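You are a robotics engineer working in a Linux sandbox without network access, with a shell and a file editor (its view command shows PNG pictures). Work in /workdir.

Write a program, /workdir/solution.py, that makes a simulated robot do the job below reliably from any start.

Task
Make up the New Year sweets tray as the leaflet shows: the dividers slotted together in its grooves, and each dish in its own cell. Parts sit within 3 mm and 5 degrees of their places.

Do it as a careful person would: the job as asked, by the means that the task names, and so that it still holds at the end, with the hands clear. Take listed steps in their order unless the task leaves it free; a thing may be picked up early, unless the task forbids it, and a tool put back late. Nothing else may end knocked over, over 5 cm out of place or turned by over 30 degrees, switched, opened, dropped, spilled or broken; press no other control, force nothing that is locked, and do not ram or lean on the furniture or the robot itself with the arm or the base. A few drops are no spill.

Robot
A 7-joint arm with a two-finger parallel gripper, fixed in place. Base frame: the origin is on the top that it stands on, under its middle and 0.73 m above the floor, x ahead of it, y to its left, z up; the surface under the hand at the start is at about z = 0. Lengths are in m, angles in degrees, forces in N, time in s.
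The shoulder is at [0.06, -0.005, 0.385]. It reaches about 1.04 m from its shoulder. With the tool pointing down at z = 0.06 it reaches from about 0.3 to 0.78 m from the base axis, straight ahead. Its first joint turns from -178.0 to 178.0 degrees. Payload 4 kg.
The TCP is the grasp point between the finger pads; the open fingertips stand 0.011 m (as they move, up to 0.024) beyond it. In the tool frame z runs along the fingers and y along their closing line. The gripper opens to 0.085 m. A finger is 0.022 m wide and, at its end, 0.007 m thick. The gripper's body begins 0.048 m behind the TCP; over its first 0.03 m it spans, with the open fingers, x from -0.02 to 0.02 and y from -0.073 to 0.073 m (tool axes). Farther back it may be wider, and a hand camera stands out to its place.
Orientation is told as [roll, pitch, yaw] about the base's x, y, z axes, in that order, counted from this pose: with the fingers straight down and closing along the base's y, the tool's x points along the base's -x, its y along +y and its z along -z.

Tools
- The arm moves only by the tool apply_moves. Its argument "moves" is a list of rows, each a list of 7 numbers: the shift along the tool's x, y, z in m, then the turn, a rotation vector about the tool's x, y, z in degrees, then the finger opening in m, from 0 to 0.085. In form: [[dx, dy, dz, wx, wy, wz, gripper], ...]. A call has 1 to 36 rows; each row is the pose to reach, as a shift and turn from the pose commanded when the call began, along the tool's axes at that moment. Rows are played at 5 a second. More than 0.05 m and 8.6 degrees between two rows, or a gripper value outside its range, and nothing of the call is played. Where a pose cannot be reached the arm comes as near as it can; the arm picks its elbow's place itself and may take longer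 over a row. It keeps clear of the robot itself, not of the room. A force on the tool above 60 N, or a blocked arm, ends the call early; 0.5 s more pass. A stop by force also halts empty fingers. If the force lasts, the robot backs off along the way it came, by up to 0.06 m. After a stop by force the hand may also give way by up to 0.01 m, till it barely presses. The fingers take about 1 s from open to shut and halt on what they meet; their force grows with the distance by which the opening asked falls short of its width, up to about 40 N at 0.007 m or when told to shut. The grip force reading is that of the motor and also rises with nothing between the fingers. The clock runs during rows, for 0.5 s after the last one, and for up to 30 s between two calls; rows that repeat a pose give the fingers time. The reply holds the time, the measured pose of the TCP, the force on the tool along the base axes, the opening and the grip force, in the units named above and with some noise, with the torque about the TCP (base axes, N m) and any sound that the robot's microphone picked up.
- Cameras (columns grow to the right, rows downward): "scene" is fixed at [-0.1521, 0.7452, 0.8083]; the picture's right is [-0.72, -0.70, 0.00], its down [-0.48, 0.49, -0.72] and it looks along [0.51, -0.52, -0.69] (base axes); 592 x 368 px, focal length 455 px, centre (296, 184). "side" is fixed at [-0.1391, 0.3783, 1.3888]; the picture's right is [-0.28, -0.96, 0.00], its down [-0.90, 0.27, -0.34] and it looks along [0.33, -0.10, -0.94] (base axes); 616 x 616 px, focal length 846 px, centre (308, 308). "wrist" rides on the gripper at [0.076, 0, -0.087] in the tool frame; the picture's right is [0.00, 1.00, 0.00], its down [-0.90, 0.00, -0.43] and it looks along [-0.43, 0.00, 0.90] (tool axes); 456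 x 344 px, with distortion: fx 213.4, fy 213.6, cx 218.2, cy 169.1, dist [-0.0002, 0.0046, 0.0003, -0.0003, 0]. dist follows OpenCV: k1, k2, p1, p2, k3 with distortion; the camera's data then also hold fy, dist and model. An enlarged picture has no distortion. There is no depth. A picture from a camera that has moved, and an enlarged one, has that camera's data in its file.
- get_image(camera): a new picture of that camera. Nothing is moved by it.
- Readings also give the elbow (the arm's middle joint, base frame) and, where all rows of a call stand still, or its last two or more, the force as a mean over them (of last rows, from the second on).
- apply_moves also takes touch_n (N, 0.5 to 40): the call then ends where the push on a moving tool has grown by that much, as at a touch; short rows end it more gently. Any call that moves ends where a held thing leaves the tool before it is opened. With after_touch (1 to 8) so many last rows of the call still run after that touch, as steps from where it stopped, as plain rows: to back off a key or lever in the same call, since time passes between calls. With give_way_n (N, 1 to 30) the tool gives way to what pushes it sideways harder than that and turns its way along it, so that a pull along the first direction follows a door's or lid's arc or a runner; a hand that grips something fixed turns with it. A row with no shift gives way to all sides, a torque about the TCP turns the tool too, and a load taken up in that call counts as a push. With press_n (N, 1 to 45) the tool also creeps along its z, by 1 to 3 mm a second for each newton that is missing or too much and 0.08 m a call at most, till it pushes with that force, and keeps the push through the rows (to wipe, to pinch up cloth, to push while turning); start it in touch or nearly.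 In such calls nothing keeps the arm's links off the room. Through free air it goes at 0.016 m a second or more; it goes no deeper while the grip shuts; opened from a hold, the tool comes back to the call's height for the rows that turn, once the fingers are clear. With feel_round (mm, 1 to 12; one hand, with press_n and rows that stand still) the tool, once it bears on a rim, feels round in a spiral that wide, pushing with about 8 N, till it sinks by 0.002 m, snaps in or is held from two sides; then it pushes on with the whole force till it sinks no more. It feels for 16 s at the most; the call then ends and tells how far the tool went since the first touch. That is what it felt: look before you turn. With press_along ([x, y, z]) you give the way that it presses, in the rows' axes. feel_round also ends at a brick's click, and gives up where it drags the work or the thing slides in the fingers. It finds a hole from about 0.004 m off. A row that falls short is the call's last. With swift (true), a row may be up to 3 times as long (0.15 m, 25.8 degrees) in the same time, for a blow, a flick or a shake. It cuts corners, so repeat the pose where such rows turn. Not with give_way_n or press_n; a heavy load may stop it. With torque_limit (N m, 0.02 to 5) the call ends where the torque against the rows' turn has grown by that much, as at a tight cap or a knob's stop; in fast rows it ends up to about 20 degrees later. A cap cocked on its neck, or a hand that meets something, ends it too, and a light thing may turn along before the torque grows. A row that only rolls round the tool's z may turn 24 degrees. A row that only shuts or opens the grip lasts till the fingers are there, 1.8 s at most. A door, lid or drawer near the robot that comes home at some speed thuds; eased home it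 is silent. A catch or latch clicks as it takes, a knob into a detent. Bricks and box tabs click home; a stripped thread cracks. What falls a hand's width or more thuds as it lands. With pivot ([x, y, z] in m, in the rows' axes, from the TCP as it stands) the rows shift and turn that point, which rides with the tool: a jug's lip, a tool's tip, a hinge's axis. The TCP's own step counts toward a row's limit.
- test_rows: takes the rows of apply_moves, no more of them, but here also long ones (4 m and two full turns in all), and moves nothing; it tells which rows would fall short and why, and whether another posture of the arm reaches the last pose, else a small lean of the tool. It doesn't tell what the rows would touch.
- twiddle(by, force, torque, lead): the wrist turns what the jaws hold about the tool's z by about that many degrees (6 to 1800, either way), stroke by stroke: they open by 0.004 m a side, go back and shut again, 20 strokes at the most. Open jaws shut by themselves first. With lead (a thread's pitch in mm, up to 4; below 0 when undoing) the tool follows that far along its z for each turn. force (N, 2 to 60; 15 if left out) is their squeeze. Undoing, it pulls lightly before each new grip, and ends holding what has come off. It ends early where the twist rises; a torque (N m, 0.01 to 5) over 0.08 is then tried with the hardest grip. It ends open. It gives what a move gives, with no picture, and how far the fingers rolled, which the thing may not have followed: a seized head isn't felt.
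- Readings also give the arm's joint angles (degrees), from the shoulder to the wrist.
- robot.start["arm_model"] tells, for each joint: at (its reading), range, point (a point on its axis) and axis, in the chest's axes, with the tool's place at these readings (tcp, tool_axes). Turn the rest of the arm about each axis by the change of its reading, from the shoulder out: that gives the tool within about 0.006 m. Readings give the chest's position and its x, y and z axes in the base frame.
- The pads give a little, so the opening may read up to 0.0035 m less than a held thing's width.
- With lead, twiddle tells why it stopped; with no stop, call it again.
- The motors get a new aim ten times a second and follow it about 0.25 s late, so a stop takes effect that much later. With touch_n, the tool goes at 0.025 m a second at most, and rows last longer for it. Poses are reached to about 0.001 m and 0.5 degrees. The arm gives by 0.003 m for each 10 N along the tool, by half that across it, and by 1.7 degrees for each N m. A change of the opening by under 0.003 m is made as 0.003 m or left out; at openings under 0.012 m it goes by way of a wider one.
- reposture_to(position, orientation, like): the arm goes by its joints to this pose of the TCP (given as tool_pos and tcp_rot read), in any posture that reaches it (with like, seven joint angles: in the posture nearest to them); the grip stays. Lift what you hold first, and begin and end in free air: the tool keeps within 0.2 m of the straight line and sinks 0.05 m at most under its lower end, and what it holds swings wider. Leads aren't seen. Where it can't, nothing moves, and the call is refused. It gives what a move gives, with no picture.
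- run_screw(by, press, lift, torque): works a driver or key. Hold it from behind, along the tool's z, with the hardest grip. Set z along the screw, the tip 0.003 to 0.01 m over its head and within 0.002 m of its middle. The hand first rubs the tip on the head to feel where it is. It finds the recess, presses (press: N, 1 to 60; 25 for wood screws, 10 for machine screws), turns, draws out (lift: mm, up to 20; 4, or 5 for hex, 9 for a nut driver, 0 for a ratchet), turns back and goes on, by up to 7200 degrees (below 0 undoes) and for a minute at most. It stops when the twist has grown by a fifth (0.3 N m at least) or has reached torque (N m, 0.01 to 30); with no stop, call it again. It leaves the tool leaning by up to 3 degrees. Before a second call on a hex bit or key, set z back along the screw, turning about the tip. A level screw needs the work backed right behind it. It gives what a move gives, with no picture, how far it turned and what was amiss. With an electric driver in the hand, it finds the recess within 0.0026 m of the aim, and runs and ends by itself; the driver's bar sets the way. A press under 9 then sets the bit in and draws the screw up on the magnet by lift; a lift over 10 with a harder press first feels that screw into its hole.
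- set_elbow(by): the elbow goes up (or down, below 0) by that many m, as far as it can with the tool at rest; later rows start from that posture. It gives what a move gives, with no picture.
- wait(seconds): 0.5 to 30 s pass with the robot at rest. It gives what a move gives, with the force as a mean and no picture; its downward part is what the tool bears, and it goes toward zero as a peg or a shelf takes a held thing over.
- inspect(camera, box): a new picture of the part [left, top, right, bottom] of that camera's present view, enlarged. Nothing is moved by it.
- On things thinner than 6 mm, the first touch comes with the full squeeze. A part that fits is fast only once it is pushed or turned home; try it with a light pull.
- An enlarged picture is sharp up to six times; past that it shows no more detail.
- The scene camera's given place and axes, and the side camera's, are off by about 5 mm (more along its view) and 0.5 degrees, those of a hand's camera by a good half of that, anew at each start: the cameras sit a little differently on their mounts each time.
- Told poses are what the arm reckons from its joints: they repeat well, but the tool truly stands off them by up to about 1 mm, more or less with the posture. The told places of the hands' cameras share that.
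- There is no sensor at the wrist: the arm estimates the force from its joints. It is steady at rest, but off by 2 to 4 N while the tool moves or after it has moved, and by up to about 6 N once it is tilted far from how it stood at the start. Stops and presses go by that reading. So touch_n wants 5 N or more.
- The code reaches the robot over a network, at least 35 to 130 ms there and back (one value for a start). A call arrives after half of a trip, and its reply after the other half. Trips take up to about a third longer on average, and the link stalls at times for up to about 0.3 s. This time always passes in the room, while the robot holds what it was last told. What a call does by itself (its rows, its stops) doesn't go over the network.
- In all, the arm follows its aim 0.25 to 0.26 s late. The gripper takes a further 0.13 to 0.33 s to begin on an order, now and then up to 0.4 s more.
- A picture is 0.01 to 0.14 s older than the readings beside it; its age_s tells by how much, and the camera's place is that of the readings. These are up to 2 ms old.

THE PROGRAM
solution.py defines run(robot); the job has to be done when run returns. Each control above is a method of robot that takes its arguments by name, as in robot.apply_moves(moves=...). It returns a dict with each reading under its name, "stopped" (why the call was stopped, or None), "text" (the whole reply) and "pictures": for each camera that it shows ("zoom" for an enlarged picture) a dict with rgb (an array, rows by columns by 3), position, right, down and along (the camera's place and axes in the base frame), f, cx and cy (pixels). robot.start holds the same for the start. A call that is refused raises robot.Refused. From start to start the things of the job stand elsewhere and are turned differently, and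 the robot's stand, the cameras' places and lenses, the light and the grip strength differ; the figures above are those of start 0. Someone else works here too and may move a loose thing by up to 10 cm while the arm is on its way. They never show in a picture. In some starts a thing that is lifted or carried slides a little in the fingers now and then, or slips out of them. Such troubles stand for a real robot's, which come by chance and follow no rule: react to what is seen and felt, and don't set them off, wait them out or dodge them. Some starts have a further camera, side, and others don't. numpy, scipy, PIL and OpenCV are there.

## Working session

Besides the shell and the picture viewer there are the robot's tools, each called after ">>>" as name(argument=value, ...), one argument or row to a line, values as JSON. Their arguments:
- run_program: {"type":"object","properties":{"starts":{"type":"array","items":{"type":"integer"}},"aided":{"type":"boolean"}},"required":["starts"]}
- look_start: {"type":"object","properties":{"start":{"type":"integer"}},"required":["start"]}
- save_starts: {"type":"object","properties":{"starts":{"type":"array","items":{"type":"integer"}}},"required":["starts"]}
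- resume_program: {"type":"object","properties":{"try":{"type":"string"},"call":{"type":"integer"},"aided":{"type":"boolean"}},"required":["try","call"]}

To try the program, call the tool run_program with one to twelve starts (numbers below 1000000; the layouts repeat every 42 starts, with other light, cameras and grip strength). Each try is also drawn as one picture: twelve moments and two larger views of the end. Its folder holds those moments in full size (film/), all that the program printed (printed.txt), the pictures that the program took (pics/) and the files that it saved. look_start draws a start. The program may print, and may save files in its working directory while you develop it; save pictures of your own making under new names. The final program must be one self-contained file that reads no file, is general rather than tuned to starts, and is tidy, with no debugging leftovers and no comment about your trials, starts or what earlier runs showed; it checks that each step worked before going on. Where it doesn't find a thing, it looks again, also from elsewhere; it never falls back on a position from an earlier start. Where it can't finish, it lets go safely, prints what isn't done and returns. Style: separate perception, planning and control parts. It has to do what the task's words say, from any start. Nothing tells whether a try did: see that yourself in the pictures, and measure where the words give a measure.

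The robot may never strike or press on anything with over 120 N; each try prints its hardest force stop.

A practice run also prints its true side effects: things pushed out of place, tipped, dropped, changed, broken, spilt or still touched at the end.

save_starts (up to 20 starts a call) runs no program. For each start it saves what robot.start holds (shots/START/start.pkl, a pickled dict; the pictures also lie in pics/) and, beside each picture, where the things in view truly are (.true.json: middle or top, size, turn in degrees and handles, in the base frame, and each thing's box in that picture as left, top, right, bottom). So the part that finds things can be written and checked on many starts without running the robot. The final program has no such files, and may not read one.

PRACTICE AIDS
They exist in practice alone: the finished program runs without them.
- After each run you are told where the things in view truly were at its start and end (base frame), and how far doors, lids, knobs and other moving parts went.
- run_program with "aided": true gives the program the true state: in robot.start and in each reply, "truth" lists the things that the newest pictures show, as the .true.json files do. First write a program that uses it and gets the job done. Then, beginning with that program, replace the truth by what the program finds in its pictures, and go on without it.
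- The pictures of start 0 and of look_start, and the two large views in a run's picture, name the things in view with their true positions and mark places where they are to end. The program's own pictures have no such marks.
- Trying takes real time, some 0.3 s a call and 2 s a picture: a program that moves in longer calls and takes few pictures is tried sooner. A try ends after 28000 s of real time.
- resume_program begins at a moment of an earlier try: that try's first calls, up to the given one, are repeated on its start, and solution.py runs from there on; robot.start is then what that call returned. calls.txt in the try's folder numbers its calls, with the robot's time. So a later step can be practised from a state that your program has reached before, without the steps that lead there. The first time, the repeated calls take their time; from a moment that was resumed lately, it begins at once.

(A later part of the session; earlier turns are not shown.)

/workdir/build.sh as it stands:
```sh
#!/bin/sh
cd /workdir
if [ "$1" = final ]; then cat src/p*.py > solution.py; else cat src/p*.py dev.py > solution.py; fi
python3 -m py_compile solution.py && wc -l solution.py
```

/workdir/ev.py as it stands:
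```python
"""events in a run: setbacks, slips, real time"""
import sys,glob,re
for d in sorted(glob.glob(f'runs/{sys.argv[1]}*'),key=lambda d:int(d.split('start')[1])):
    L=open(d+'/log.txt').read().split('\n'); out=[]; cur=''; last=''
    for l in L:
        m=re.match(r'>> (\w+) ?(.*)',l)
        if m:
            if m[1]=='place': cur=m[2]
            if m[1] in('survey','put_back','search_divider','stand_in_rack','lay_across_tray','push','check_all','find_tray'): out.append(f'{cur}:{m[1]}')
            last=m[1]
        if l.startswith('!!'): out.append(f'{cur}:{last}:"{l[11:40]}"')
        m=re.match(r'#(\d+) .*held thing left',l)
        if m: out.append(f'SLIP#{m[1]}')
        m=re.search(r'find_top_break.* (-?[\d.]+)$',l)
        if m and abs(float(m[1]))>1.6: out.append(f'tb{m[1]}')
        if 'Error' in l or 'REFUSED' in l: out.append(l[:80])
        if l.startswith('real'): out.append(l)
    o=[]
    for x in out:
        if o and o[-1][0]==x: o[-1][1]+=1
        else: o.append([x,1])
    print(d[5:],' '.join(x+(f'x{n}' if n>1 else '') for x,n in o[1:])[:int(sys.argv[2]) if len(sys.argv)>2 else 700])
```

>>> run_program(
  starts=[0,29,6],
)

```text
start 0: the program ran to its end; ended at 792 s after 443 calls; force stops 0; side effects: none; picture: runs/029_start0/film.png
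truly, at the start (base frame, m): long divider middle [0.44, 0.145, 0.031], turned -90.0 degrees; short divider middle [0.37, -0.075, 0.031], turned 0.0 degrees; short divider middle [0.37, -0.135, 0.031], turned 0.0 degrees; yellow sweets dish middle [0.399, 0.599, 0.027], turned -175.0 degrees; green sweets dish middle [0.356, -0.19, 0.034], turned -56.0 degrees; white sweets dish middle [0.304, 0.368, 0.034], turned -36.0 degrees; blue sweets dish middle [0.306, 0.463, 0.034], turned 161.0 degrees; pink sweets dish middle [0.435, 0.362, 0.034], turned 143.0 degrees; purple sweets dish middle [0.315, 0.563, 0.034], turned -163.0 degrees; sweets tray leaflet middle [0.594, 0.142, 0.133], turned -90.0 degrees; lacquer sweets tray middle [0.313, 0.145, 0.033], turned -90.0 degrees; sweets board middle [0.325, 0.145, 0.013], turned -90.0 degrees
truly, at the end (base frame, m): long divider middle [0.313, 0.146, 0.039], turned -90.0 degrees; short divider middle [0.313, 0.183, 0.039], turned 0.0 degrees; short divider middle [0.313, 0.108, 0.039], turned 0.0 degrees; yellow sweets dish middle [0.351, 0.22, 0.046], turned 156.0 degrees; green sweets dish middle [0.35, 0.144, 0.046], turned -56.0 degrees; white sweets dish middle [0.351, 0.07, 0.046], turned -36.0 degrees; blue sweets dish middle [0.276, 0.22, 0.046], turned 146.0 degrees; pink sweets dish middle [0.276, 0.144, 0.046], turned 144.0 degrees; purple sweets dish middle [0.276, 0.069, 0.046], turned 176.0 degrees; lacquer sweets tray middle [0.313, 0.145, 0.033], turned -90.0 degrees; sweets board middle [0.325, 0.145, 0.013], turned -90.0 degrees; sweets tray leaflet middle [0.594, 0.142, 0.133], turned -90.0 degrees
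The dividers and the dishes are in their places.

start 29: the program ran to its end; ended at 795 s after 431 calls; force stops 0; side effects: none; picture: runs/029_start29/film.png
truly, at the start (base frame, m): long divider middle [0.44, 0.245, 0.031], turned -90.0 degrees; short divider middle [0.37, 0.025, 0.031], turned 0.0 degrees; short divider middle [0.37, -0.035, 0.031], turned 0.0 degrees; yellow sweets dish middle [0.336, 0.642, 0.034], turned 26.0 degrees; green sweets dish middle [0.301, -0.236, 0.027], turned -5.0 degrees; white sweets dish middle [0.34, 0.44, 0.034], turned -90.0 degrees; blue sweets dish middle [0.43, 0.636, 0.034], turned 148.0 degrees; pink sweets dish middle [0.43, 0.44, 0.034], turned -90.0 degrees; purple sweets dish middle [0.34, 0.53, 0.034], turned -90.0 degrees; lacquer sweets tray middle [0.313, 0.245, 0.033], turned -90.0 degrees; sweets board middle [0.325, 0.245, 0.013], turned -90.0 degrees
truly, at the end (base frame, m): long divider middle [0.314, 0.245, 0.039], turned -90.0 degrees; short divider middle [0.314, 0.283, 0.039], turned 0.0 degrees; short divider middle [0.314, 0.207, 0.039], turned 0.0 degrees; yellow sweets dish middle [0.351, 0.32, 0.046], turned 11.0 degrees; green sweets dish middle [0.35, 0.245, 0.046], turned -101.0 degrees; white sweets dish middle [0.351, 0.17, 0.046], turned -91.0 degrees; blue sweets dish middle [0.276, 0.32, 0.046], turned 133.0 degrees; pink sweets dish middle [0.276, 0.245, 0.046], turned -90.0 degrees; purple sweets dish middle [0.276, 0.169, 0.046], turned -105.0 degrees; lacquer sweets tray middle [0.313, 0.245, 0.033], turned -90.0 degrees; sweets board middle [0.325, 0.245, 0.013], turned -90.0 degrees; sweets tray leaflet middle [0.59, 0.245, 0.133], turned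 -90.0 degrees
The dividers and the dishes are in their places.

start 6: the program ran to its end; ended at 785 s after 451 calls; force stops 0; side effects: none; picture: runs/029_start6/film.png
truly, at the start (base frame, m): long divider middle [0.44, 0.345, 0.031], turned -90.0 degrees; short divider middle [0.37, 0.125, 0.031], turned 0.0 degrees; short divider middle [0.37, 0.065, 0.031], turned 0.0 degrees; yellow sweets dish middle [0.309, 0.76, 0.034], turned -29.0 degrees; green sweets dish middle [0.45, -0.021, 0.034], turned -69.0 degrees; white sweets dish middle [0.355, 0.517, 0.034], turned 85.0 degrees; blue sweets dish middle [0.448, 0.771, 0.034], turned 51.0 degrees; pink sweets dish middle [0.43, 0.54, 0.034], turned -90.0 degrees; purple sweets dish middle [0.411, 0.626, 0.034], turned -121.0 degrees; sweets tray leaflet middle [0.59, 0.345, 0.133], turned -90.0 degrees
truly, at the end (base frame, m): long divider middle [0.313, 0.345, 0.039], turned -90.0 degrees; short divider middle [0.313, 0.382, 0.039], turned 0.0 degrees; short divider middle [0.313, 0.307, 0.039], turned 0.0 degrees; yellow sweets dish middle [0.351, 0.419, 0.046], turned -57.0 degrees; green sweets dish middle [0.35, 0.345, 0.046], turned -24.0 degrees; white sweets dish middle [0.35, 0.27, 0.046], turned 71.0 degrees; blue sweets dish middle [0.276, 0.42, 0.046], turned -9.0 degrees; pink sweets dish middle [0.276, 0.345, 0.046], turned -89.0 degrees; purple sweets dish middle [0.276, 0.271, 0.046], turned -136.0 degrees; lacquer sweets tray middle [0.313, 0.345, 0.033], turned -90.0 degrees; sweets board middle [0.325, 0.345, 0.013], turned -90.0 degrees; sweets tray leaflet middle [0.59, 0.345, 0.133], turned -90.0 degrees
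The dividers and the dishes are in their places.
```

```bash
cd /workdir && python3 ev.py 029 240; for d in runs/029_*; do echo $d; awk '/offset (yellow|green|white|blue|pink|purple)/{ if ($3<10) printf "%s:%s ", substr($2,1,2),$3} />> check_all/{printf "| "}' $d/log.txt; echo; done; ./build.sh final && awk 'length>120{print FILENAME": "FNR}' solution.py; grep -n -E "WELL_PLACED|LOG\(|_pk|pickle" solution.py; tail -5 solution.py; rm -rf /tmp/src_030; cp -r src /tmp/src_030; cp solution.py /tmp/final_030.py
```

```text
029_start0 :survey purple:pick:"it isn't where it was" purple:survey purple:check_all real 943 cpu 57
029_start6 :survey purple:check_all real 939 cpu 51
029_start29 :survey purple:check_all real 953 cpu 55
runs/029_start0
ye:0.62 ye:0.54 gr:0.40 gr:0.71 wh:0.67 wh:0.43 bl:1.27 bl:0.58 pi:0.88 pi:0.77 pu:0.52 pu:1.00 | wh:0.53 bl:0.58 ye:0.84 gr:0.55 pi:0.70 pu:1.21 
runs/029_start29
ye:0.37 ye:0.52 gr:0.18 gr:0.26 wh:0.32 wh:0.27 bl:0.69 bl:0.47 pi:0.53 pi:0.30 pu:0.03 pu:0.60 | bl:0.30 pi:0.41 pu:0.59 gr:0.19 wh:0.36 ye:0.52 
runs/029_start6
ye:0.38 ye:0.41 gr:1.40 gr:0.28 wh:1.26 wh:0.21 bl:0.79 bl:0.22 pi:0.36 pi:0.19 pu:0.51 pu:0.54 | bl:0.06 ye:0.27 gr:0.20 wh:0.20 pi:0.31 pu:0.48 
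2090 solution.py
23:WELL_PLACED = 0.0017  # a dish that is farther off is set down once more
2044:        if name in SWEETS and name not in self.corrected and WELL_PLACED < offset < TOLERANCE:
        with suppress(Setback):
            job.recover()
        print(f"Stopped: {trouble}. Not done: {', '.join(map(describe, job.unplaced())) or 'the last check'}.")
    else:
        print("The dividers and the dishes are in their places.")
```

>>> run_program(
  starts=[118,120,122,123,124,125,126,132,133,137,149,161],
)

```text
start 118: the program ran to its end; ended at 638 s after 336 calls; force stops 0; side effects: none; picture: runs/030_start118/film.png
truly, at the start (base frame, m): long divider middle [0.44, 0.245, 0.031], turned -90.0 degrees; short divider middle [0.37, 0.025, 0.031], turned 0.0 degrees; short divider middle [0.37, -0.035, 0.031], turned 0.0 degrees; yellow sweets dish middle [0.314, 0.665, 0.034], turned 126.0 degrees; green sweets dish middle [0.402, -0.154, 0.034], turned -179.0 degrees; white sweets dish middle [0.34, 0.44, 0.034], turned -90.0 degrees; blue sweets dish middle [0.438, 0.63, 0.034], turned -31.0 degrees; pink sweets dish middle [0.43, 0.44, 0.034], turned -90.0 degrees; purple sweets dish middle [0.305, 0.541, 0.034], turned 139.0 degrees; sweets tray leaflet middle [0.59, 0.245, 0.133], turned -90.0 degrees; lacquer sweets tray middle [0.313, 0.245, 0.033], turned -90.0 degrees; sweets board middle [0.325, 0.245, 0.013], turned -90.0 degrees
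truly, at the end (base frame, m): long divider middle [0.313, 0.245, 0.039], turned -90.0 degrees; short divider middle [0.313, 0.282, 0.039], turned 0.0 degrees; short divider middle [0.313, 0.208, 0.039], turned 0.0 degrees; yellow sweets dish middle [0.351, 0.32, 0.046], turned 116.0 degrees; green sweets dish middle [0.351, 0.245, 0.046], turned -119.0 degrees; white sweets dish middle [0.35, 0.17, 0.046], turned -90.0 degrees; blue sweets dish middle [0.276, 0.321, 0.046], turned -46.0 degrees; pink sweets dish middle [0.276, 0.245, 0.046], turned -90.0 degrees; purple sweets dish middle [0.276, 0.17, 0.046], turned 124.0 degrees; lacquer sweets tray middle [0.313, 0.245, 0.033], turned -90.0 degrees; sweets board middle [0.325, 0.245, 0.013], turned -90.0 degrees; sweets tray leaflet middle [0.59, 0.245, 0.133], turned -90.0 degrees
The dividers and the dishes are in their places.

start 120: the program ran to its end; ended at 1007 s after 500 calls; force stops 0; side effects: none; picture: runs/030_start120/film.png
truly, at the start (base frame, m): long divider middle [0.44, 0.295, 0.031], turned -90.0 degrees; short divider middle [0.37, 0.075, 0.031], turned 0.0 degrees; short divider middle [0.37, 0.015, 0.031], turned 0.0 degrees; yellow sweets dish middle [0.43, 0.58, 0.034], turned -90.0 degrees; green sweets dish middle [0.315, -0.124, 0.034], turned -54.0 degrees; white sweets dish middle [0.34, 0.49, 0.034], turned -90.0 degrees; blue sweets dish middle [0.446, 0.686, 0.034], turned -13.0 degrees; pink sweets dish middle [0.43, 0.49, 0.034], turned -90.0 degrees; purple sweets dish middle [0.331, 0.606, 0.034], turned -145.0 degrees; lacquer sweets tray middle [0.313, 0.295, 0.033], turned -90.0 degrees; sweets board middle [0.325, 0.295, 0.013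], turned -90.0 degrees
truly, at the end (base frame, m): long divider middle [0.314, 0.295, 0.039], turned -90.0 degrees; short divider middle [0.313, 0.333, 0.039], turned 0.0 degrees; short divider middle [0.314, 0.258, 0.039], turned 0.0 degrees; yellow sweets dish middle [0.351, 0.371, 0.046], turned -101.0 degrees; green sweets dish middle [0.352, 0.295, 0.046], turned 7.0 degrees; white sweets dish middle [0.351, 0.22, 0.046], turned -105.0 degrees; blue sweets dish middle [0.275, 0.37, 0.046], turned -21.0 degrees; pink sweets dish middle [0.277, 0.295, 0.046], turned -90.0 degrees; purple sweets dish middle [0.276, 0.221, 0.046], turned -159.0 degrees; lacquer sweets tray middle [0.313, 0.295, 0.033], turned -90.0 degrees; sweets board middle [0.325, 0.295, 0.013], turned -90.0 degrees; sweets tray leaflet middle [0.59, 0.295, 0.133], turned -90.0 degrees
The dividers and the dishes are in their places.

start 122: the program ran to its end; ended at 578 s after 321 calls; force stops 0; side effects: none; picture: runs/030_start122/film.png
truly, at the start (base frame, m): long divider middle [0.44, 0.145, 0.031], turned -90.0 degrees; short divider middle [0.37, -0.075, 0.031], turned 0.0 degrees; short divider middle [0.37, -0.135, 0.031], turned 0.0 degrees; yellow sweets dish middle [0.402, 0.423, 0.034], turned 129.0 degrees; green sweets dish middle [0.339, -0.216, 0.034], turned 0.0 degrees; white sweets dish middle [0.34, 0.34, 0.034], turned -90.0 degrees; blue sweets dish middle [0.425, 0.597, 0.028], turned -148.0 degrees; pink sweets dish middle [0.43, 0.34, 0.034], turned -90.0 degrees; purple sweets dish middle [0.33, 0.536, 0.034], turned 45.0 degrees; lacquer sweets tray middle [0.313, 0.145, 0.033], turned -90.0 degrees; sweets board middle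 [0.325, 0.145, 0.013], turned -90.0 degrees
truly, at the end (base frame, m): long divider middle [0.313, 0.145, 0.039], turned -90.0 degrees; short divider middle [0.314, 0.182, 0.039], turned 0.0 degrees; short divider middle [0.313, 0.107, 0.039], turned 0.0 degrees; yellow sweets dish middle [0.351, 0.22, 0.046], turned 125.0 degrees; green sweets dish middle [0.351, 0.145, 0.046], turned -5.0 degrees; white sweets dish middle [0.351, 0.07, 0.046], turned -91.0 degrees; blue sweets dish middle [0.276, 0.221, 0.046], turned -146.0 degrees; pink sweets dish middle [0.276, 0.144, 0.046], turned -85.0 degrees; purple sweets dish middle [0.276, 0.07, 0.046], turned 33.0 degrees; lacquer sweets tray middle [0.313, 0.145, 0.033], turned -90.0 degrees; sweets board middle [0.325, 0.145, 0.013], turned -90.0 degrees; sweets tray leaflet middle [0.59, 0.145, 0.133], turned -90.0 degrees
truly, parts that move: herb spinner crank turns from 0 (shut) to 360 (open) degrees: -0 at the start, -0 to -0 on the way, -0 at the end
The dividers and the dishes are in their places.

start 123: the program ran to its end; ended at 565 s after 316 calls; force stops 0; side effects: none; picture: runs/030_start123/film.png
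truly, at the start (base frame, m): long divider middle [0.44, 0.145, 0.031], turned -90.0 degrees; short divider middle [0.37, -0.075, 0.031], turned 0.0 degrees; short divider middle [0.37, -0.135, 0.031], turned 0.0 degrees; yellow sweets dish middle [0.43, 0.43, 0.034], turned -90.0 degrees; green sweets dish middle [0.437, -0.196, 0.034], turned -83.0 degrees; white sweets dish middle [0.308, 0.334, 0.034], turned -113.0 degrees; blue sweets dish middle [0.383, 0.547, 0.034], turned 5.0 degrees; pink sweets dish middle [0.43, 0.34, 0.034], turned -90.0 degrees; purple sweets dish middle [0.347, 0.445, 0.034], turned -173.0 degrees; sweets tray leaflet middle [0.59, 0.145, 0.133], turned -90.0 degrees; lacquer sweets tray middle [0.313, 0.145, 0.033], turned -90.0 degrees; sweets board middle [0.325, 0.145, 0.013], turned -90.0 degrees
truly, at the end (base frame, m): long divider middle [0.313, 0.145, 0.039], turned -90.0 degrees; short divider middle [0.313, 0.183, 0.039], turned 0.0 degrees; short divider middle [0.313, 0.107, 0.039], turned 0.0 degrees; yellow sweets dish middle [0.351, 0.22, 0.046], turned -90.0 degrees; green sweets dish middle [0.35, 0.144, 0.046], turned -23.0 degrees; white sweets dish middle [0.351, 0.07, 0.046], turned -113.0 degrees; blue sweets dish middle [0.275, 0.22, 0.046], turned -11.0 degrees; pink sweets dish middle [0.276, 0.144, 0.046], turned -120.0 degrees; purple sweets dish middle [0.275, 0.07, 0.046], turned -172.0 degrees; lacquer sweets tray middle [0.313, 0.145, 0.033], turned -90.0 degrees; sweets board middle [0.325, 0.145, 0.013], turned -90.0 degrees; sweets tray leaflet middle [0.59, 0.145, 0.133], turned -90.0 degrees
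The dividers and the dishes are in their places.

start 124: the program ran to its end; ended at 559 s after 317 calls; force stops 0; side effects: none; picture: runs/030_start124/film.png
truly, at the start (base frame, m): long divider middle [0.44, 0.245, 0.031], turned -90.0 degrees; short divider middle [0.37, 0.025, 0.031], turned 0.0 degrees; short divider middle [0.37, -0.035, 0.031], turned 0.0 degrees; yellow sweets dish middle [0.43, 0.53, 0.034], turned -90.0 degrees; green sweets dish middle [0.347, -0.137, 0.034], turned -55.0 degrees; white sweets dish middle [0.325, 0.439, 0.034], turned 73.0 degrees; blue sweets dish middle [0.373, 0.695, 0.028], turned -64.0 degrees; pink sweets dish middle [0.43, 0.44, 0.034], turned -90.0 degrees; purple sweets dish middle [0.319, 0.577, 0.034], turned -37.0 degrees; lacquer sweets tray middle [0.313, 0.245, 0.033], turned -90.0 degrees; sweets board middle [0.325, 0.245, 0.013], turned -90.0 degrees; sweets tray leaflet middle [0.59, 0.245, 0.133], turned -90.0 degrees
truly, at the end (base frame, m): long divider middle [0.313, 0.245, 0.039], turned -90.0 degrees; short divider middle [0.313, 0.283, 0.039], turned 0.0 degrees; short divider middle [0.313, 0.207, 0.039], turned 0.0 degrees; yellow sweets dish middle [0.351, 0.32, 0.046], turned -90.0 degrees; green sweets dish middle [0.35, 0.244, 0.046], turned 5.0 degrees; white sweets dish middle [0.35, 0.17, 0.046], turned 57.0 degrees; blue sweets dish middle [0.274, 0.321, 0.046], turned -35.0 degrees; pink sweets dish middle [0.276, 0.245, 0.046], turned -90.0 degrees; purple sweets dish middle [0.276, 0.17, 0.046], turned -52.0 degrees; lacquer sweets tray middle [0.313, 0.245, 0.033], turned -90.0 degrees; sweets board middle [0.325, 0.245, 0.013], turned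 -90.0 degrees; sweets tray leaflet middle [0.59, 0.245, 0.133], turned -90.0 degrees
The dividers and the dishes are in their places.

start 125: the program ran to its end; ended at 600 s after 333 calls; force stops 0; side effects: none; picture: runs/030_start125/film.png
truly, at the start (base frame, m): long divider middle [0.44, 0.295, 0.031], turned -90.0 degrees; short divider middle [0.37, 0.075, 0.031], turned 0.0 degrees; short divider middle [0.37, 0.015, 0.031], turned 0.0 degrees; yellow sweets dish middle [0.43, 0.58, 0.034], turned -90.0 degrees; green sweets dish middle [0.448, -0.115, 0.034], turned -54.0 degrees; white sweets dish middle [0.34, 0.49, 0.034], turned -90.0 degrees; blue sweets dish middle [0.401, 0.703, 0.034], turned 175.0 degrees; pink sweets dish middle [0.441, 0.483, 0.034], turned -125.0 degrees; purple sweets dish middle [0.311, 0.613, 0.034], turned -87.0 degrees; lacquer sweets tray middle [0.313, 0.295, 0.033], turned -90.0 degrees; sweets board middle [0.325, 0.295, 0.013], turned -90.0 degrees; sweets tray leaflet middle [0.59, 0.295, 0.133], turned -90.0 degrees
truly, at the end (base frame, m): long divider middle [0.313, 0.295, 0.039], turned -90.0 degrees; short divider middle [0.314, 0.332, 0.039], turned 0.0 degrees; short divider middle [0.314, 0.258, 0.039], turned 0.0 degrees; yellow sweets dish middle [0.351, 0.37, 0.046], turned -90.0 degrees; green sweets dish middle [0.35, 0.295, 0.046], turned -9.0 degrees; white sweets dish middle [0.351, 0.22, 0.046], turned -105.0 degrees; blue sweets dish middle [0.276, 0.37, 0.046], turned 160.0 degrees; pink sweets dish middle [0.276, 0.295, 0.046], turned -50.0 degrees; purple sweets dish middle [0.275, 0.221, 0.046], turned -102.0 degrees; lacquer sweets tray middle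 [0.313, 0.295, 0.033], turned -90.0 degrees; sweets board middle [0.325, 0.295, 0.013], turned -90.0 degrees; sweets tray leaflet middle [0.59, 0.295, 0.133], turned -90.0 degrees
truly, parts that move: herb spinner crank turns from 0 (shut) to 360 (open) degrees: -0 at the start, -0 to -0 on the way, -0 at the end
The dividers and the dishes are in their places.

start 126: the program ran to its end; ended at 593 s after 333 calls; force stops 0; side effects: none; picture: runs/030_start126/film.png
truly, at the start (base frame, m): long divider middle [0.44, 0.145, 0.031], turned -90.0 degrees; short divider middle [0.37, -0.075, 0.031], turned 0.0 degrees; short divider middle [0.37, -0.135, 0.031], turned 0.0 degrees; yellow sweets dish middle [0.399, 0.599, 0.027], turned -175.0 degrees; green sweets dish middle [0.356, -0.19, 0.034], turned -56.0 degrees; white sweets dish middle [0.304, 0.368, 0.034], turned -36.0 degrees; blue sweets dish middle [0.306, 0.463, 0.034], turned 161.0 degrees; pink sweets dish middle [0.435, 0.362, 0.034], turned 143.0 degrees; purple sweets dish middle [0.315, 0.563, 0.034], turned -163.0 degrees; lacquer sweets tray middle [0.313, 0.145, 0.033], turned -90.0 degrees; sweets board middle [0.325, 0.145, 0.013], turned -90.0 degrees; sweets tray leaflet middle [0.594, 0.142, 0.133], turned -90.0 degrees
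truly, at the end (base frame, m): long divider middle [0.313, 0.145, 0.039], turned -90.0 degrees; short divider middle [0.313, 0.182, 0.039], turned 0.0 degrees; short divider middle [0.313, 0.108, 0.039], turned 0.0 degrees; yellow sweets dish middle [0.35, 0.22, 0.046], turned 155.0 degrees; green sweets dish middle [0.351, 0.145, 0.046], turned -41.0 degrees; white sweets dish middle [0.35, 0.07, 0.046], turned -36.0 degrees; blue sweets dish middle [0.275, 0.22, 0.046], turned 146.0 degrees; pink sweets dish middle [0.276, 0.145, 0.046], turned 144.0 degrees; purple sweets dish middle [0.275, 0.07, 0.046], turned -179.0 degrees; lacquer sweets tray middle [0.313, 0.145, 0.033], turned -90.0 degrees; sweets board middle [0.325, 0.145, 0.013], turned -90.0 degrees; sweets tray leaflet middle [0.594, 0.142, 0.133], turned -90.0 degrees
The dividers and the dishes are in their places.

start 132: the program ran to its end; ended at 593 s after 338 calls; force stops 0; side effects: none; picture: runs/030_start132/film.png
truly, at the start (base frame, m): long divider middle [0.44, 0.345, 0.031], turned -90.0 degrees; short divider middle [0.37, 0.125, 0.031], turned 0.0 degrees; short divider middle [0.37, 0.065, 0.031], turned 0.0 degrees; yellow sweets dish middle [0.309, 0.76, 0.034], turned -29.0 degrees; green sweets dish middle [0.45, -0.021, 0.034], turned -69.0 degrees; white sweets dish middle [0.355, 0.517, 0.034], turned 86.0 degrees; blue sweets dish middle [0.448, 0.771, 0.034], turned 51.0 degrees; pink sweets dish middle [0.43, 0.54, 0.034], turned -90.0 degrees; purple sweets dish middle [0.411, 0.626, 0.034], turned -121.0 degrees; sweets tray leaflet middle [0.59, 0.345, 0.133], turned -90.0 degrees; lacquer sweets tray middle [0.313, 0.345, 0.033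], turned -90.0 degrees; sweets board middle [0.325, 0.345, 0.013], turned -90.0 degrees
truly, at the end (base frame, m): long divider middle [0.313, 0.345, 0.039], turned -90.0 degrees; short divider middle [0.313, 0.383, 0.039], turned 0.0 degrees; short divider middle [0.313, 0.308, 0.039], turned 0.0 degrees; yellow sweets dish middle [0.35, 0.421, 0.046], turned -58.0 degrees; green sweets dish middle [0.351, 0.345, 0.046], turned -25.0 degrees; white sweets dish middle [0.35, 0.27, 0.046], turned 71.0 degrees; blue sweets dish middle [0.275, 0.421, 0.046], turned -11.0 degrees; pink sweets dish middle [0.276, 0.344, 0.046], turned -89.0 degrees; purple sweets dish middle [0.276, 0.27, 0.046], turned -136.0 degrees; lacquer sweets tray middle [0.313, 0.345, 0.033], turned -90.0 degrees; sweets board middle [0.325, 0.345, 0.013], turned -90.0 degrees; sweets tray leaflet middle [0.59, 0.345, 0.133], turned -90.0 degrees
The dividers and the dishes are in their places.

start 133: the program ran to its end; ended at 599 s after 350 calls; force stops 0; side effects: none; picture: runs/030_start133/film.png
truly, at the start (base frame, m): long divider middle [0.44, 0.195, 0.031], turned -90.0 degrees; short divider middle [0.37, -0.025, 0.031], turned 0.0 degrees; short divider middle [0.37, -0.085, 0.031], turned 0.0 degrees; yellow sweets dish middle [0.422, 0.464, 0.034], turned -104.0 degrees; green sweets dish middle [0.437, -0.161, 0.034], turned -76.0 degrees; white sweets dish middle [0.326, 0.406, 0.034], turned 96.0 degrees; blue sweets dish middle [0.418, 0.617, 0.034], turned 2.0 degrees; pink sweets dish middle [0.43, 0.39, 0.034], turned -90.0 degrees; purple sweets dish middle [0.326, 0.594, 0.034], turned -115.0 degrees; sweets tray leaflet middle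 [0.59, 0.195, 0.133], turned -90.0 degrees
truly, at the end (base frame, m): long divider middle [0.313, 0.195, 0.039], turned -90.0 degrees; short divider middle [0.313, 0.233, 0.039], turned 0.0 degrees; short divider middle [0.313, 0.158, 0.039], turned 0.0 degrees; yellow sweets dish middle [0.35, 0.27, 0.046], turned -101.0 degrees; green sweets dish middle [0.351, 0.195, 0.046], turned -91.0 degrees; white sweets dish middle [0.351, 0.12, 0.046], turned 100.0 degrees; blue sweets dish middle [0.276, 0.27, 0.046], turned -13.0 degrees; pink sweets dish middle [0.275, 0.195, 0.046], turned -115.0 degrees; purple sweets dish middle [0.276, 0.12, 0.046], turned -127.0 degrees; lacquer sweets tray middle [0.313, 0.195, 0.033], turned -90.0 degrees; sweets board middle [0.325, 0.195, 0.013], turned -90.0 degrees; sweets tray leaflet middle [0.59, 0.195, 0.133], turned -90.0 degrees
The dividers and the dishes are in their places.

start 137: the program ran to its end; ended at 918 s after 482 calls; force stops 0; side effects: none; picture: runs/030_start137/film.png
truly, at the start (base frame, m): long divider middle [0.44, 0.195, 0.031], turned -90.0 degrees; short divider middle [0.37, -0.025, 0.031], turned 0.0 degrees; short divider middle [0.37, -0.085, 0.031], turned 0.0 degrees; yellow sweets dish middle [0.448, 0.469, 0.034], turned -90.0 degrees; green sweets dish middle [0.382, -0.211, 0.034], turned 71.0 degrees; white sweets dish middle [0.319, 0.409, 0.034], turned 1.0 degrees; blue sweets dish middle [0.413, 0.645, 0.028], turned -85.0 degrees; pink sweets dish middle [0.42, 0.374, 0.034], turned -77.0 degrees; purple sweets dish middle [0.315, 0.555, 0.034], turned 84.0 degrees; lacquer sweets tray middle [0.313, 0.195, 0.033], turned -90.0 degrees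; sweets board middle [0.325, 0.195, 0.013], turned -90.0 degrees
truly, at the end (base frame, m): long divider middle [0.314, 0.195, 0.039], turned -90.0 degrees; short divider middle [0.313, 0.233, 0.039], turned 0.0 degrees; short divider middle [0.314, 0.158, 0.039], turned 0.0 degrees; yellow sweets dish middle [0.351, 0.27, 0.046], turned -90.0 degrees; green sweets dish middle [0.351, 0.194, 0.046], turned 130.0 degrees; white sweets dish middle [0.351, 0.12, 0.046], turned 1.0 degrees; blue sweets dish middle [0.275, 0.269, 0.046], turned -63.0 degrees; pink sweets dish middle [0.276, 0.195, 0.046], turned -77.0 degrees; purple sweets dish middle [0.275, 0.12, 0.046], turned -162.0 degrees; lacquer sweets tray middle [0.313, 0.195, 0.033], turned -90.0 degrees; sweets board middle [0.325, 0.195, 0.013], turned -90.0 degrees; sweets tray leaflet middle [0.59, 0.195, 0.133], turned -90.0 degrees
The dividers and the dishes are in their places.

start 149: the program ran to its end; ended at 571 s after 344 calls; force stops 0; side effects: none; picture: runs/030_start149/film.png
truly, at the start (base frame, m): long divider middle [0.44, 0.145, 0.031], turned -90.0 degrees; short divider middle [0.37, -0.075, 0.031], turned 0.0 degrees; short divider middle [0.37, -0.135, 0.031], turned 0.0 degrees; yellow sweets dish middle [0.327, 0.529, 0.034], turned -65.0 degrees; green sweets dish middle [0.449, -0.267, 0.034], turned 87.0 degrees; white sweets dish middle [0.34, 0.34, 0.034], turned -90.0 degrees; blue sweets dish middle [0.447, 0.505, 0.034], turned 50.0 degrees; pink sweets dish middle [0.43, 0.34, 0.034], turned -90.0 degrees; purple sweets dish middle [0.34, 0.43, 0.034], turned -90.0 degrees; sweets tray leaflet middle [0.59, 0.145, 0.133], turned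 -90.0 degrees; lacquer sweets tray middle [0.313, 0.145, 0.033], turned -90.0 degrees; sweets board middle [0.325, 0.145, 0.013], turned -90.0 degrees
truly, at the end (base frame, m): long divider middle [0.313, 0.145, 0.039], turned -90.0 degrees; short divider middle [0.312, 0.183, 0.039], turned 0.0 degrees; short divider middle [0.312, 0.108, 0.039], turned 0.0 degrees; yellow sweets dish middle [0.35, 0.221, 0.046], turned -80.0 degrees; green sweets dish middle [0.351, 0.145, 0.046], turned 162.0 degrees; white sweets dish middle [0.351, 0.07, 0.046], turned 174.0 degrees; blue sweets dish middle [0.275, 0.22, 0.046], turned 50.0 degrees; pink sweets dish middle [0.276, 0.146, 0.046], turned -90.0 degrees; purple sweets dish middle [0.275, 0.071, 0.046], turned -90.0 degrees; lacquer sweets tray middle [0.313, 0.145, 0.033], turned -90.0 degrees; sweets board middle [0.325, 0.145, 0.013], turned -90.0 degrees; sweets tray leaflet middle [0.59, 0.145, 0.133], turned -90.0 degrees
The dividers and the dishes are in their places.

start 161: the program ran to its end; ended at 623 s after 347 calls; force stops 0; side effects: none; picture: runs/030_start161/film.png
truly, at the start (base frame, m): long divider middle [0.44, 0.345, 0.031], turned -90.0 degrees; short divider middle [0.37, 0.125, 0.031], turned 0.0 degrees; short divider middle [0.37, 0.065, 0.031], turned 0.0 degrees; yellow sweets dish middle [0.411, 0.672, 0.034], turned -148.0 degrees; green sweets dish middle [0.349, -0.104, 0.028], turned -11.0 degrees; white sweets dish middle [0.303, 0.511, 0.034], turned 94.0 degrees; blue sweets dish middle [0.365, 0.758, 0.034], turned -102.0 degrees; pink sweets dish middle [0.43, 0.54, 0.034], turned -90.0 degrees; purple sweets dish middle [0.321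, 0.668, 0.034], turned -126.0 degrees; sweets tray leaflet middle [0.59, 0.345, 0.133], turned -90.0 degrees
truly, at the end (base frame, m): long divider middle [0.313, 0.346, 0.039], turned -90.0 degrees; short divider middle [0.313, 0.383, 0.039], turned 0.0 degrees; short divider middle [0.313, 0.308, 0.039], turned 0.0 degrees; yellow sweets dish middle [0.351, 0.421, 0.046], turned -148.0 degrees; green sweets dish middle [0.35, 0.345, 0.046], turned 124.0 degrees; white sweets dish middle [0.351, 0.27, 0.046], turned 77.0 degrees; blue sweets dish middle [0.276, 0.421, 0.046], turned -133.0 degrees; pink sweets dish middle [0.275, 0.345, 0.046], turned -90.0 degrees; purple sweets dish middle [0.275, 0.271, 0.046], turned -142.0 degrees; lacquer sweets tray middle [0.313, 0.345, 0.033], turned -90.0 degrees; sweets board middle [0.325, 0.345, 0.013], turned -90.0 degrees; sweets tray leaflet middle [0.59, 0.345, 0.133], turned -90.0 degrees
truly, parts that move: herb spinner crank turns from 0 (shut) to 360 (open) degrees: -0 at the start, -0 to -0 on the way, -0 at the end
The dividers and the dishes are in their places.
```

```bash
cd /workdir && ls runs/030_start120 runs/030_start120/pics | head -20; head -c 2500 runs/030_start120/calls.txt; echo; wc runs/030_start120/calls.txt; grep -c -i -E "left the tool|thud" runs/030_*/calls.txt; cmp solution.py /tmp/final_030.py && cmp solution.py runs/030_start120/solution.py && echo same
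```

```text
runs/030_start120:
calls.txt
film
film.png
pics
printed.txt
solution.py

runs/030_start120/pics:
000_scene.json
000_scene.png
000_side.json
000_side.png
000_wrist.json
000_wrist.png
002_zoom.json
002_zoom.png
005_zoom.json
005_zoom.png
007_zoom.json
1 3.1 s apply_moves
2 3.2 s inspect
3 6.8 s apply_moves
4 6.8 s inspect
5 11.2 s apply_moves
6 11.3 s inspect
7 14.8 s apply_moves
8 14.9 s inspect
9 17.8 s set_elbow
10 20.1 s apply_moves
11 20.2 s inspect
12 25.7 s apply_moves
13 27.7 s apply_moves
14 27.8 s inspect
15 29.8 s apply_moves
16 29.8 s inspect
17 35.2 s apply_moves
18 37.2 s apply_moves
19 37.2 s inspect
20 42.4 s apply_moves
21 46.3 s apply_moves
22 46.4 s inspect
23 46.5 s inspect
24 51.2 s apply_moves
25 53.8 s apply_moves
26 53.9 s inspect
27 56.2 s apply_moves
28 56.3 s inspect
29 59.1 s apply_moves
30 59.1 s inspect
31 61.9 s apply_moves
32 62.0 s inspect
33 94.8 s apply_moves
34 94.8 s inspect
35 94.9 s inspect
36 100.3 s apply_moves
37 102.2 s apply_moves
38 102.3 s inspect
39 102.4 s inspect
40 105.8 s apply_moves
41 105.9 s inspect
42 108.1 s apply_moves
43 109.8 s apply_moves
44 111.4 s apply_moves
45 111.5 s inspect
46 113.5 s apply_moves
47 113.5 s inspect
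48 115.1 s apply_moves
49 116.5 s apply_moves
50 119.8 s apply_moves
51 121.3 s apply_moves
52 122.9 s apply_moves
53 126.7 s apply_moves
54 126.7 s inspect
55 126.8 s inspect
56 132.2 s apply_moves
57 134.1 s apply_moves
58 134.2 s inspect
59 134.2 s inspect
60 136.7 s apply_moves
61 136.8 s inspect
62 136.8 s inspect
63 142.2 s apply_moves
64 144.2 s apply_moves
65 144.2 s inspect
66 144.3 s inspect
67 150.4 s apply_moves
68 150.4 s inspect
69 152.8 s apply_moves
70 154.6 s apply_moves
71 156.1 s apply_moves
72 156.2 s inspect
73 157.9 s apply_moves
74 159.5 s apply_moves
75 164.4 s apply_moves
76 164.5 s inspect
77 168.1 s apply_moves
78 168.1 s inspect
79 172.5 s apply_moves
80 172.6 s inspect
81 176.2 s apply_moves
82 176.2 s inspect
83 180.2 s apply_moves
84 180.2 s inspect
85 180.3 s inspect
86 185.7 s apply_moves
87 187.7 s apply_moves
88 187.7 s inspect
89 187.8 s inspect
90 191.8 s apply_moves
91 194.2 s apply_moves
92 194.3 s inspect
93 197.8 s apply_moves
94 197.9 s inspect
95 202.3 s apply_moves
96 202.3 s inspect
97 205.9 s apply_moves
98 206.0 s inspect
99 225.4 s apply_moves
100 227.2 s apply_moves
101 229.1 s apply_moves
102 231.1 s apply_moves
103 235.4 s apply_moves
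104 237.2 s apply_moves
105 241.4 s apply_moves
106 241.4 s inspect
107 245.0 s apply_moves
108 245.1 s inspect
109 249.4 s apply_moves
110 249.5 s inspect
111 253.1 s apply_moves
112 253.1 s inspect
113 255.9 s apply_moves
114 256.0 s inspect
115 259.6 s apply_moves
116 259.6 s inspect
117 264.0 s apply_moves
118 264.1 s inspect
119 267.6 s apply
  500  2000 11023 runs/030_start120/calls.txt
runs/030_start118/calls.txt:0
runs/030_start120/calls.txt:0
runs/030_start122/calls.txt:0
runs/030_start123/calls.txt:0
runs/030_start124/calls.txt:0
runs/030_start125/calls.txt:0
runs/030_start126/calls.txt:0
runs/030_start132/calls.txt:0
runs/030_start133/calls.txt:0
runs/030_start137/calls.txt:0
runs/030_start149/calls.txt:0
runs/030_start161/calls.txt:0
same
```

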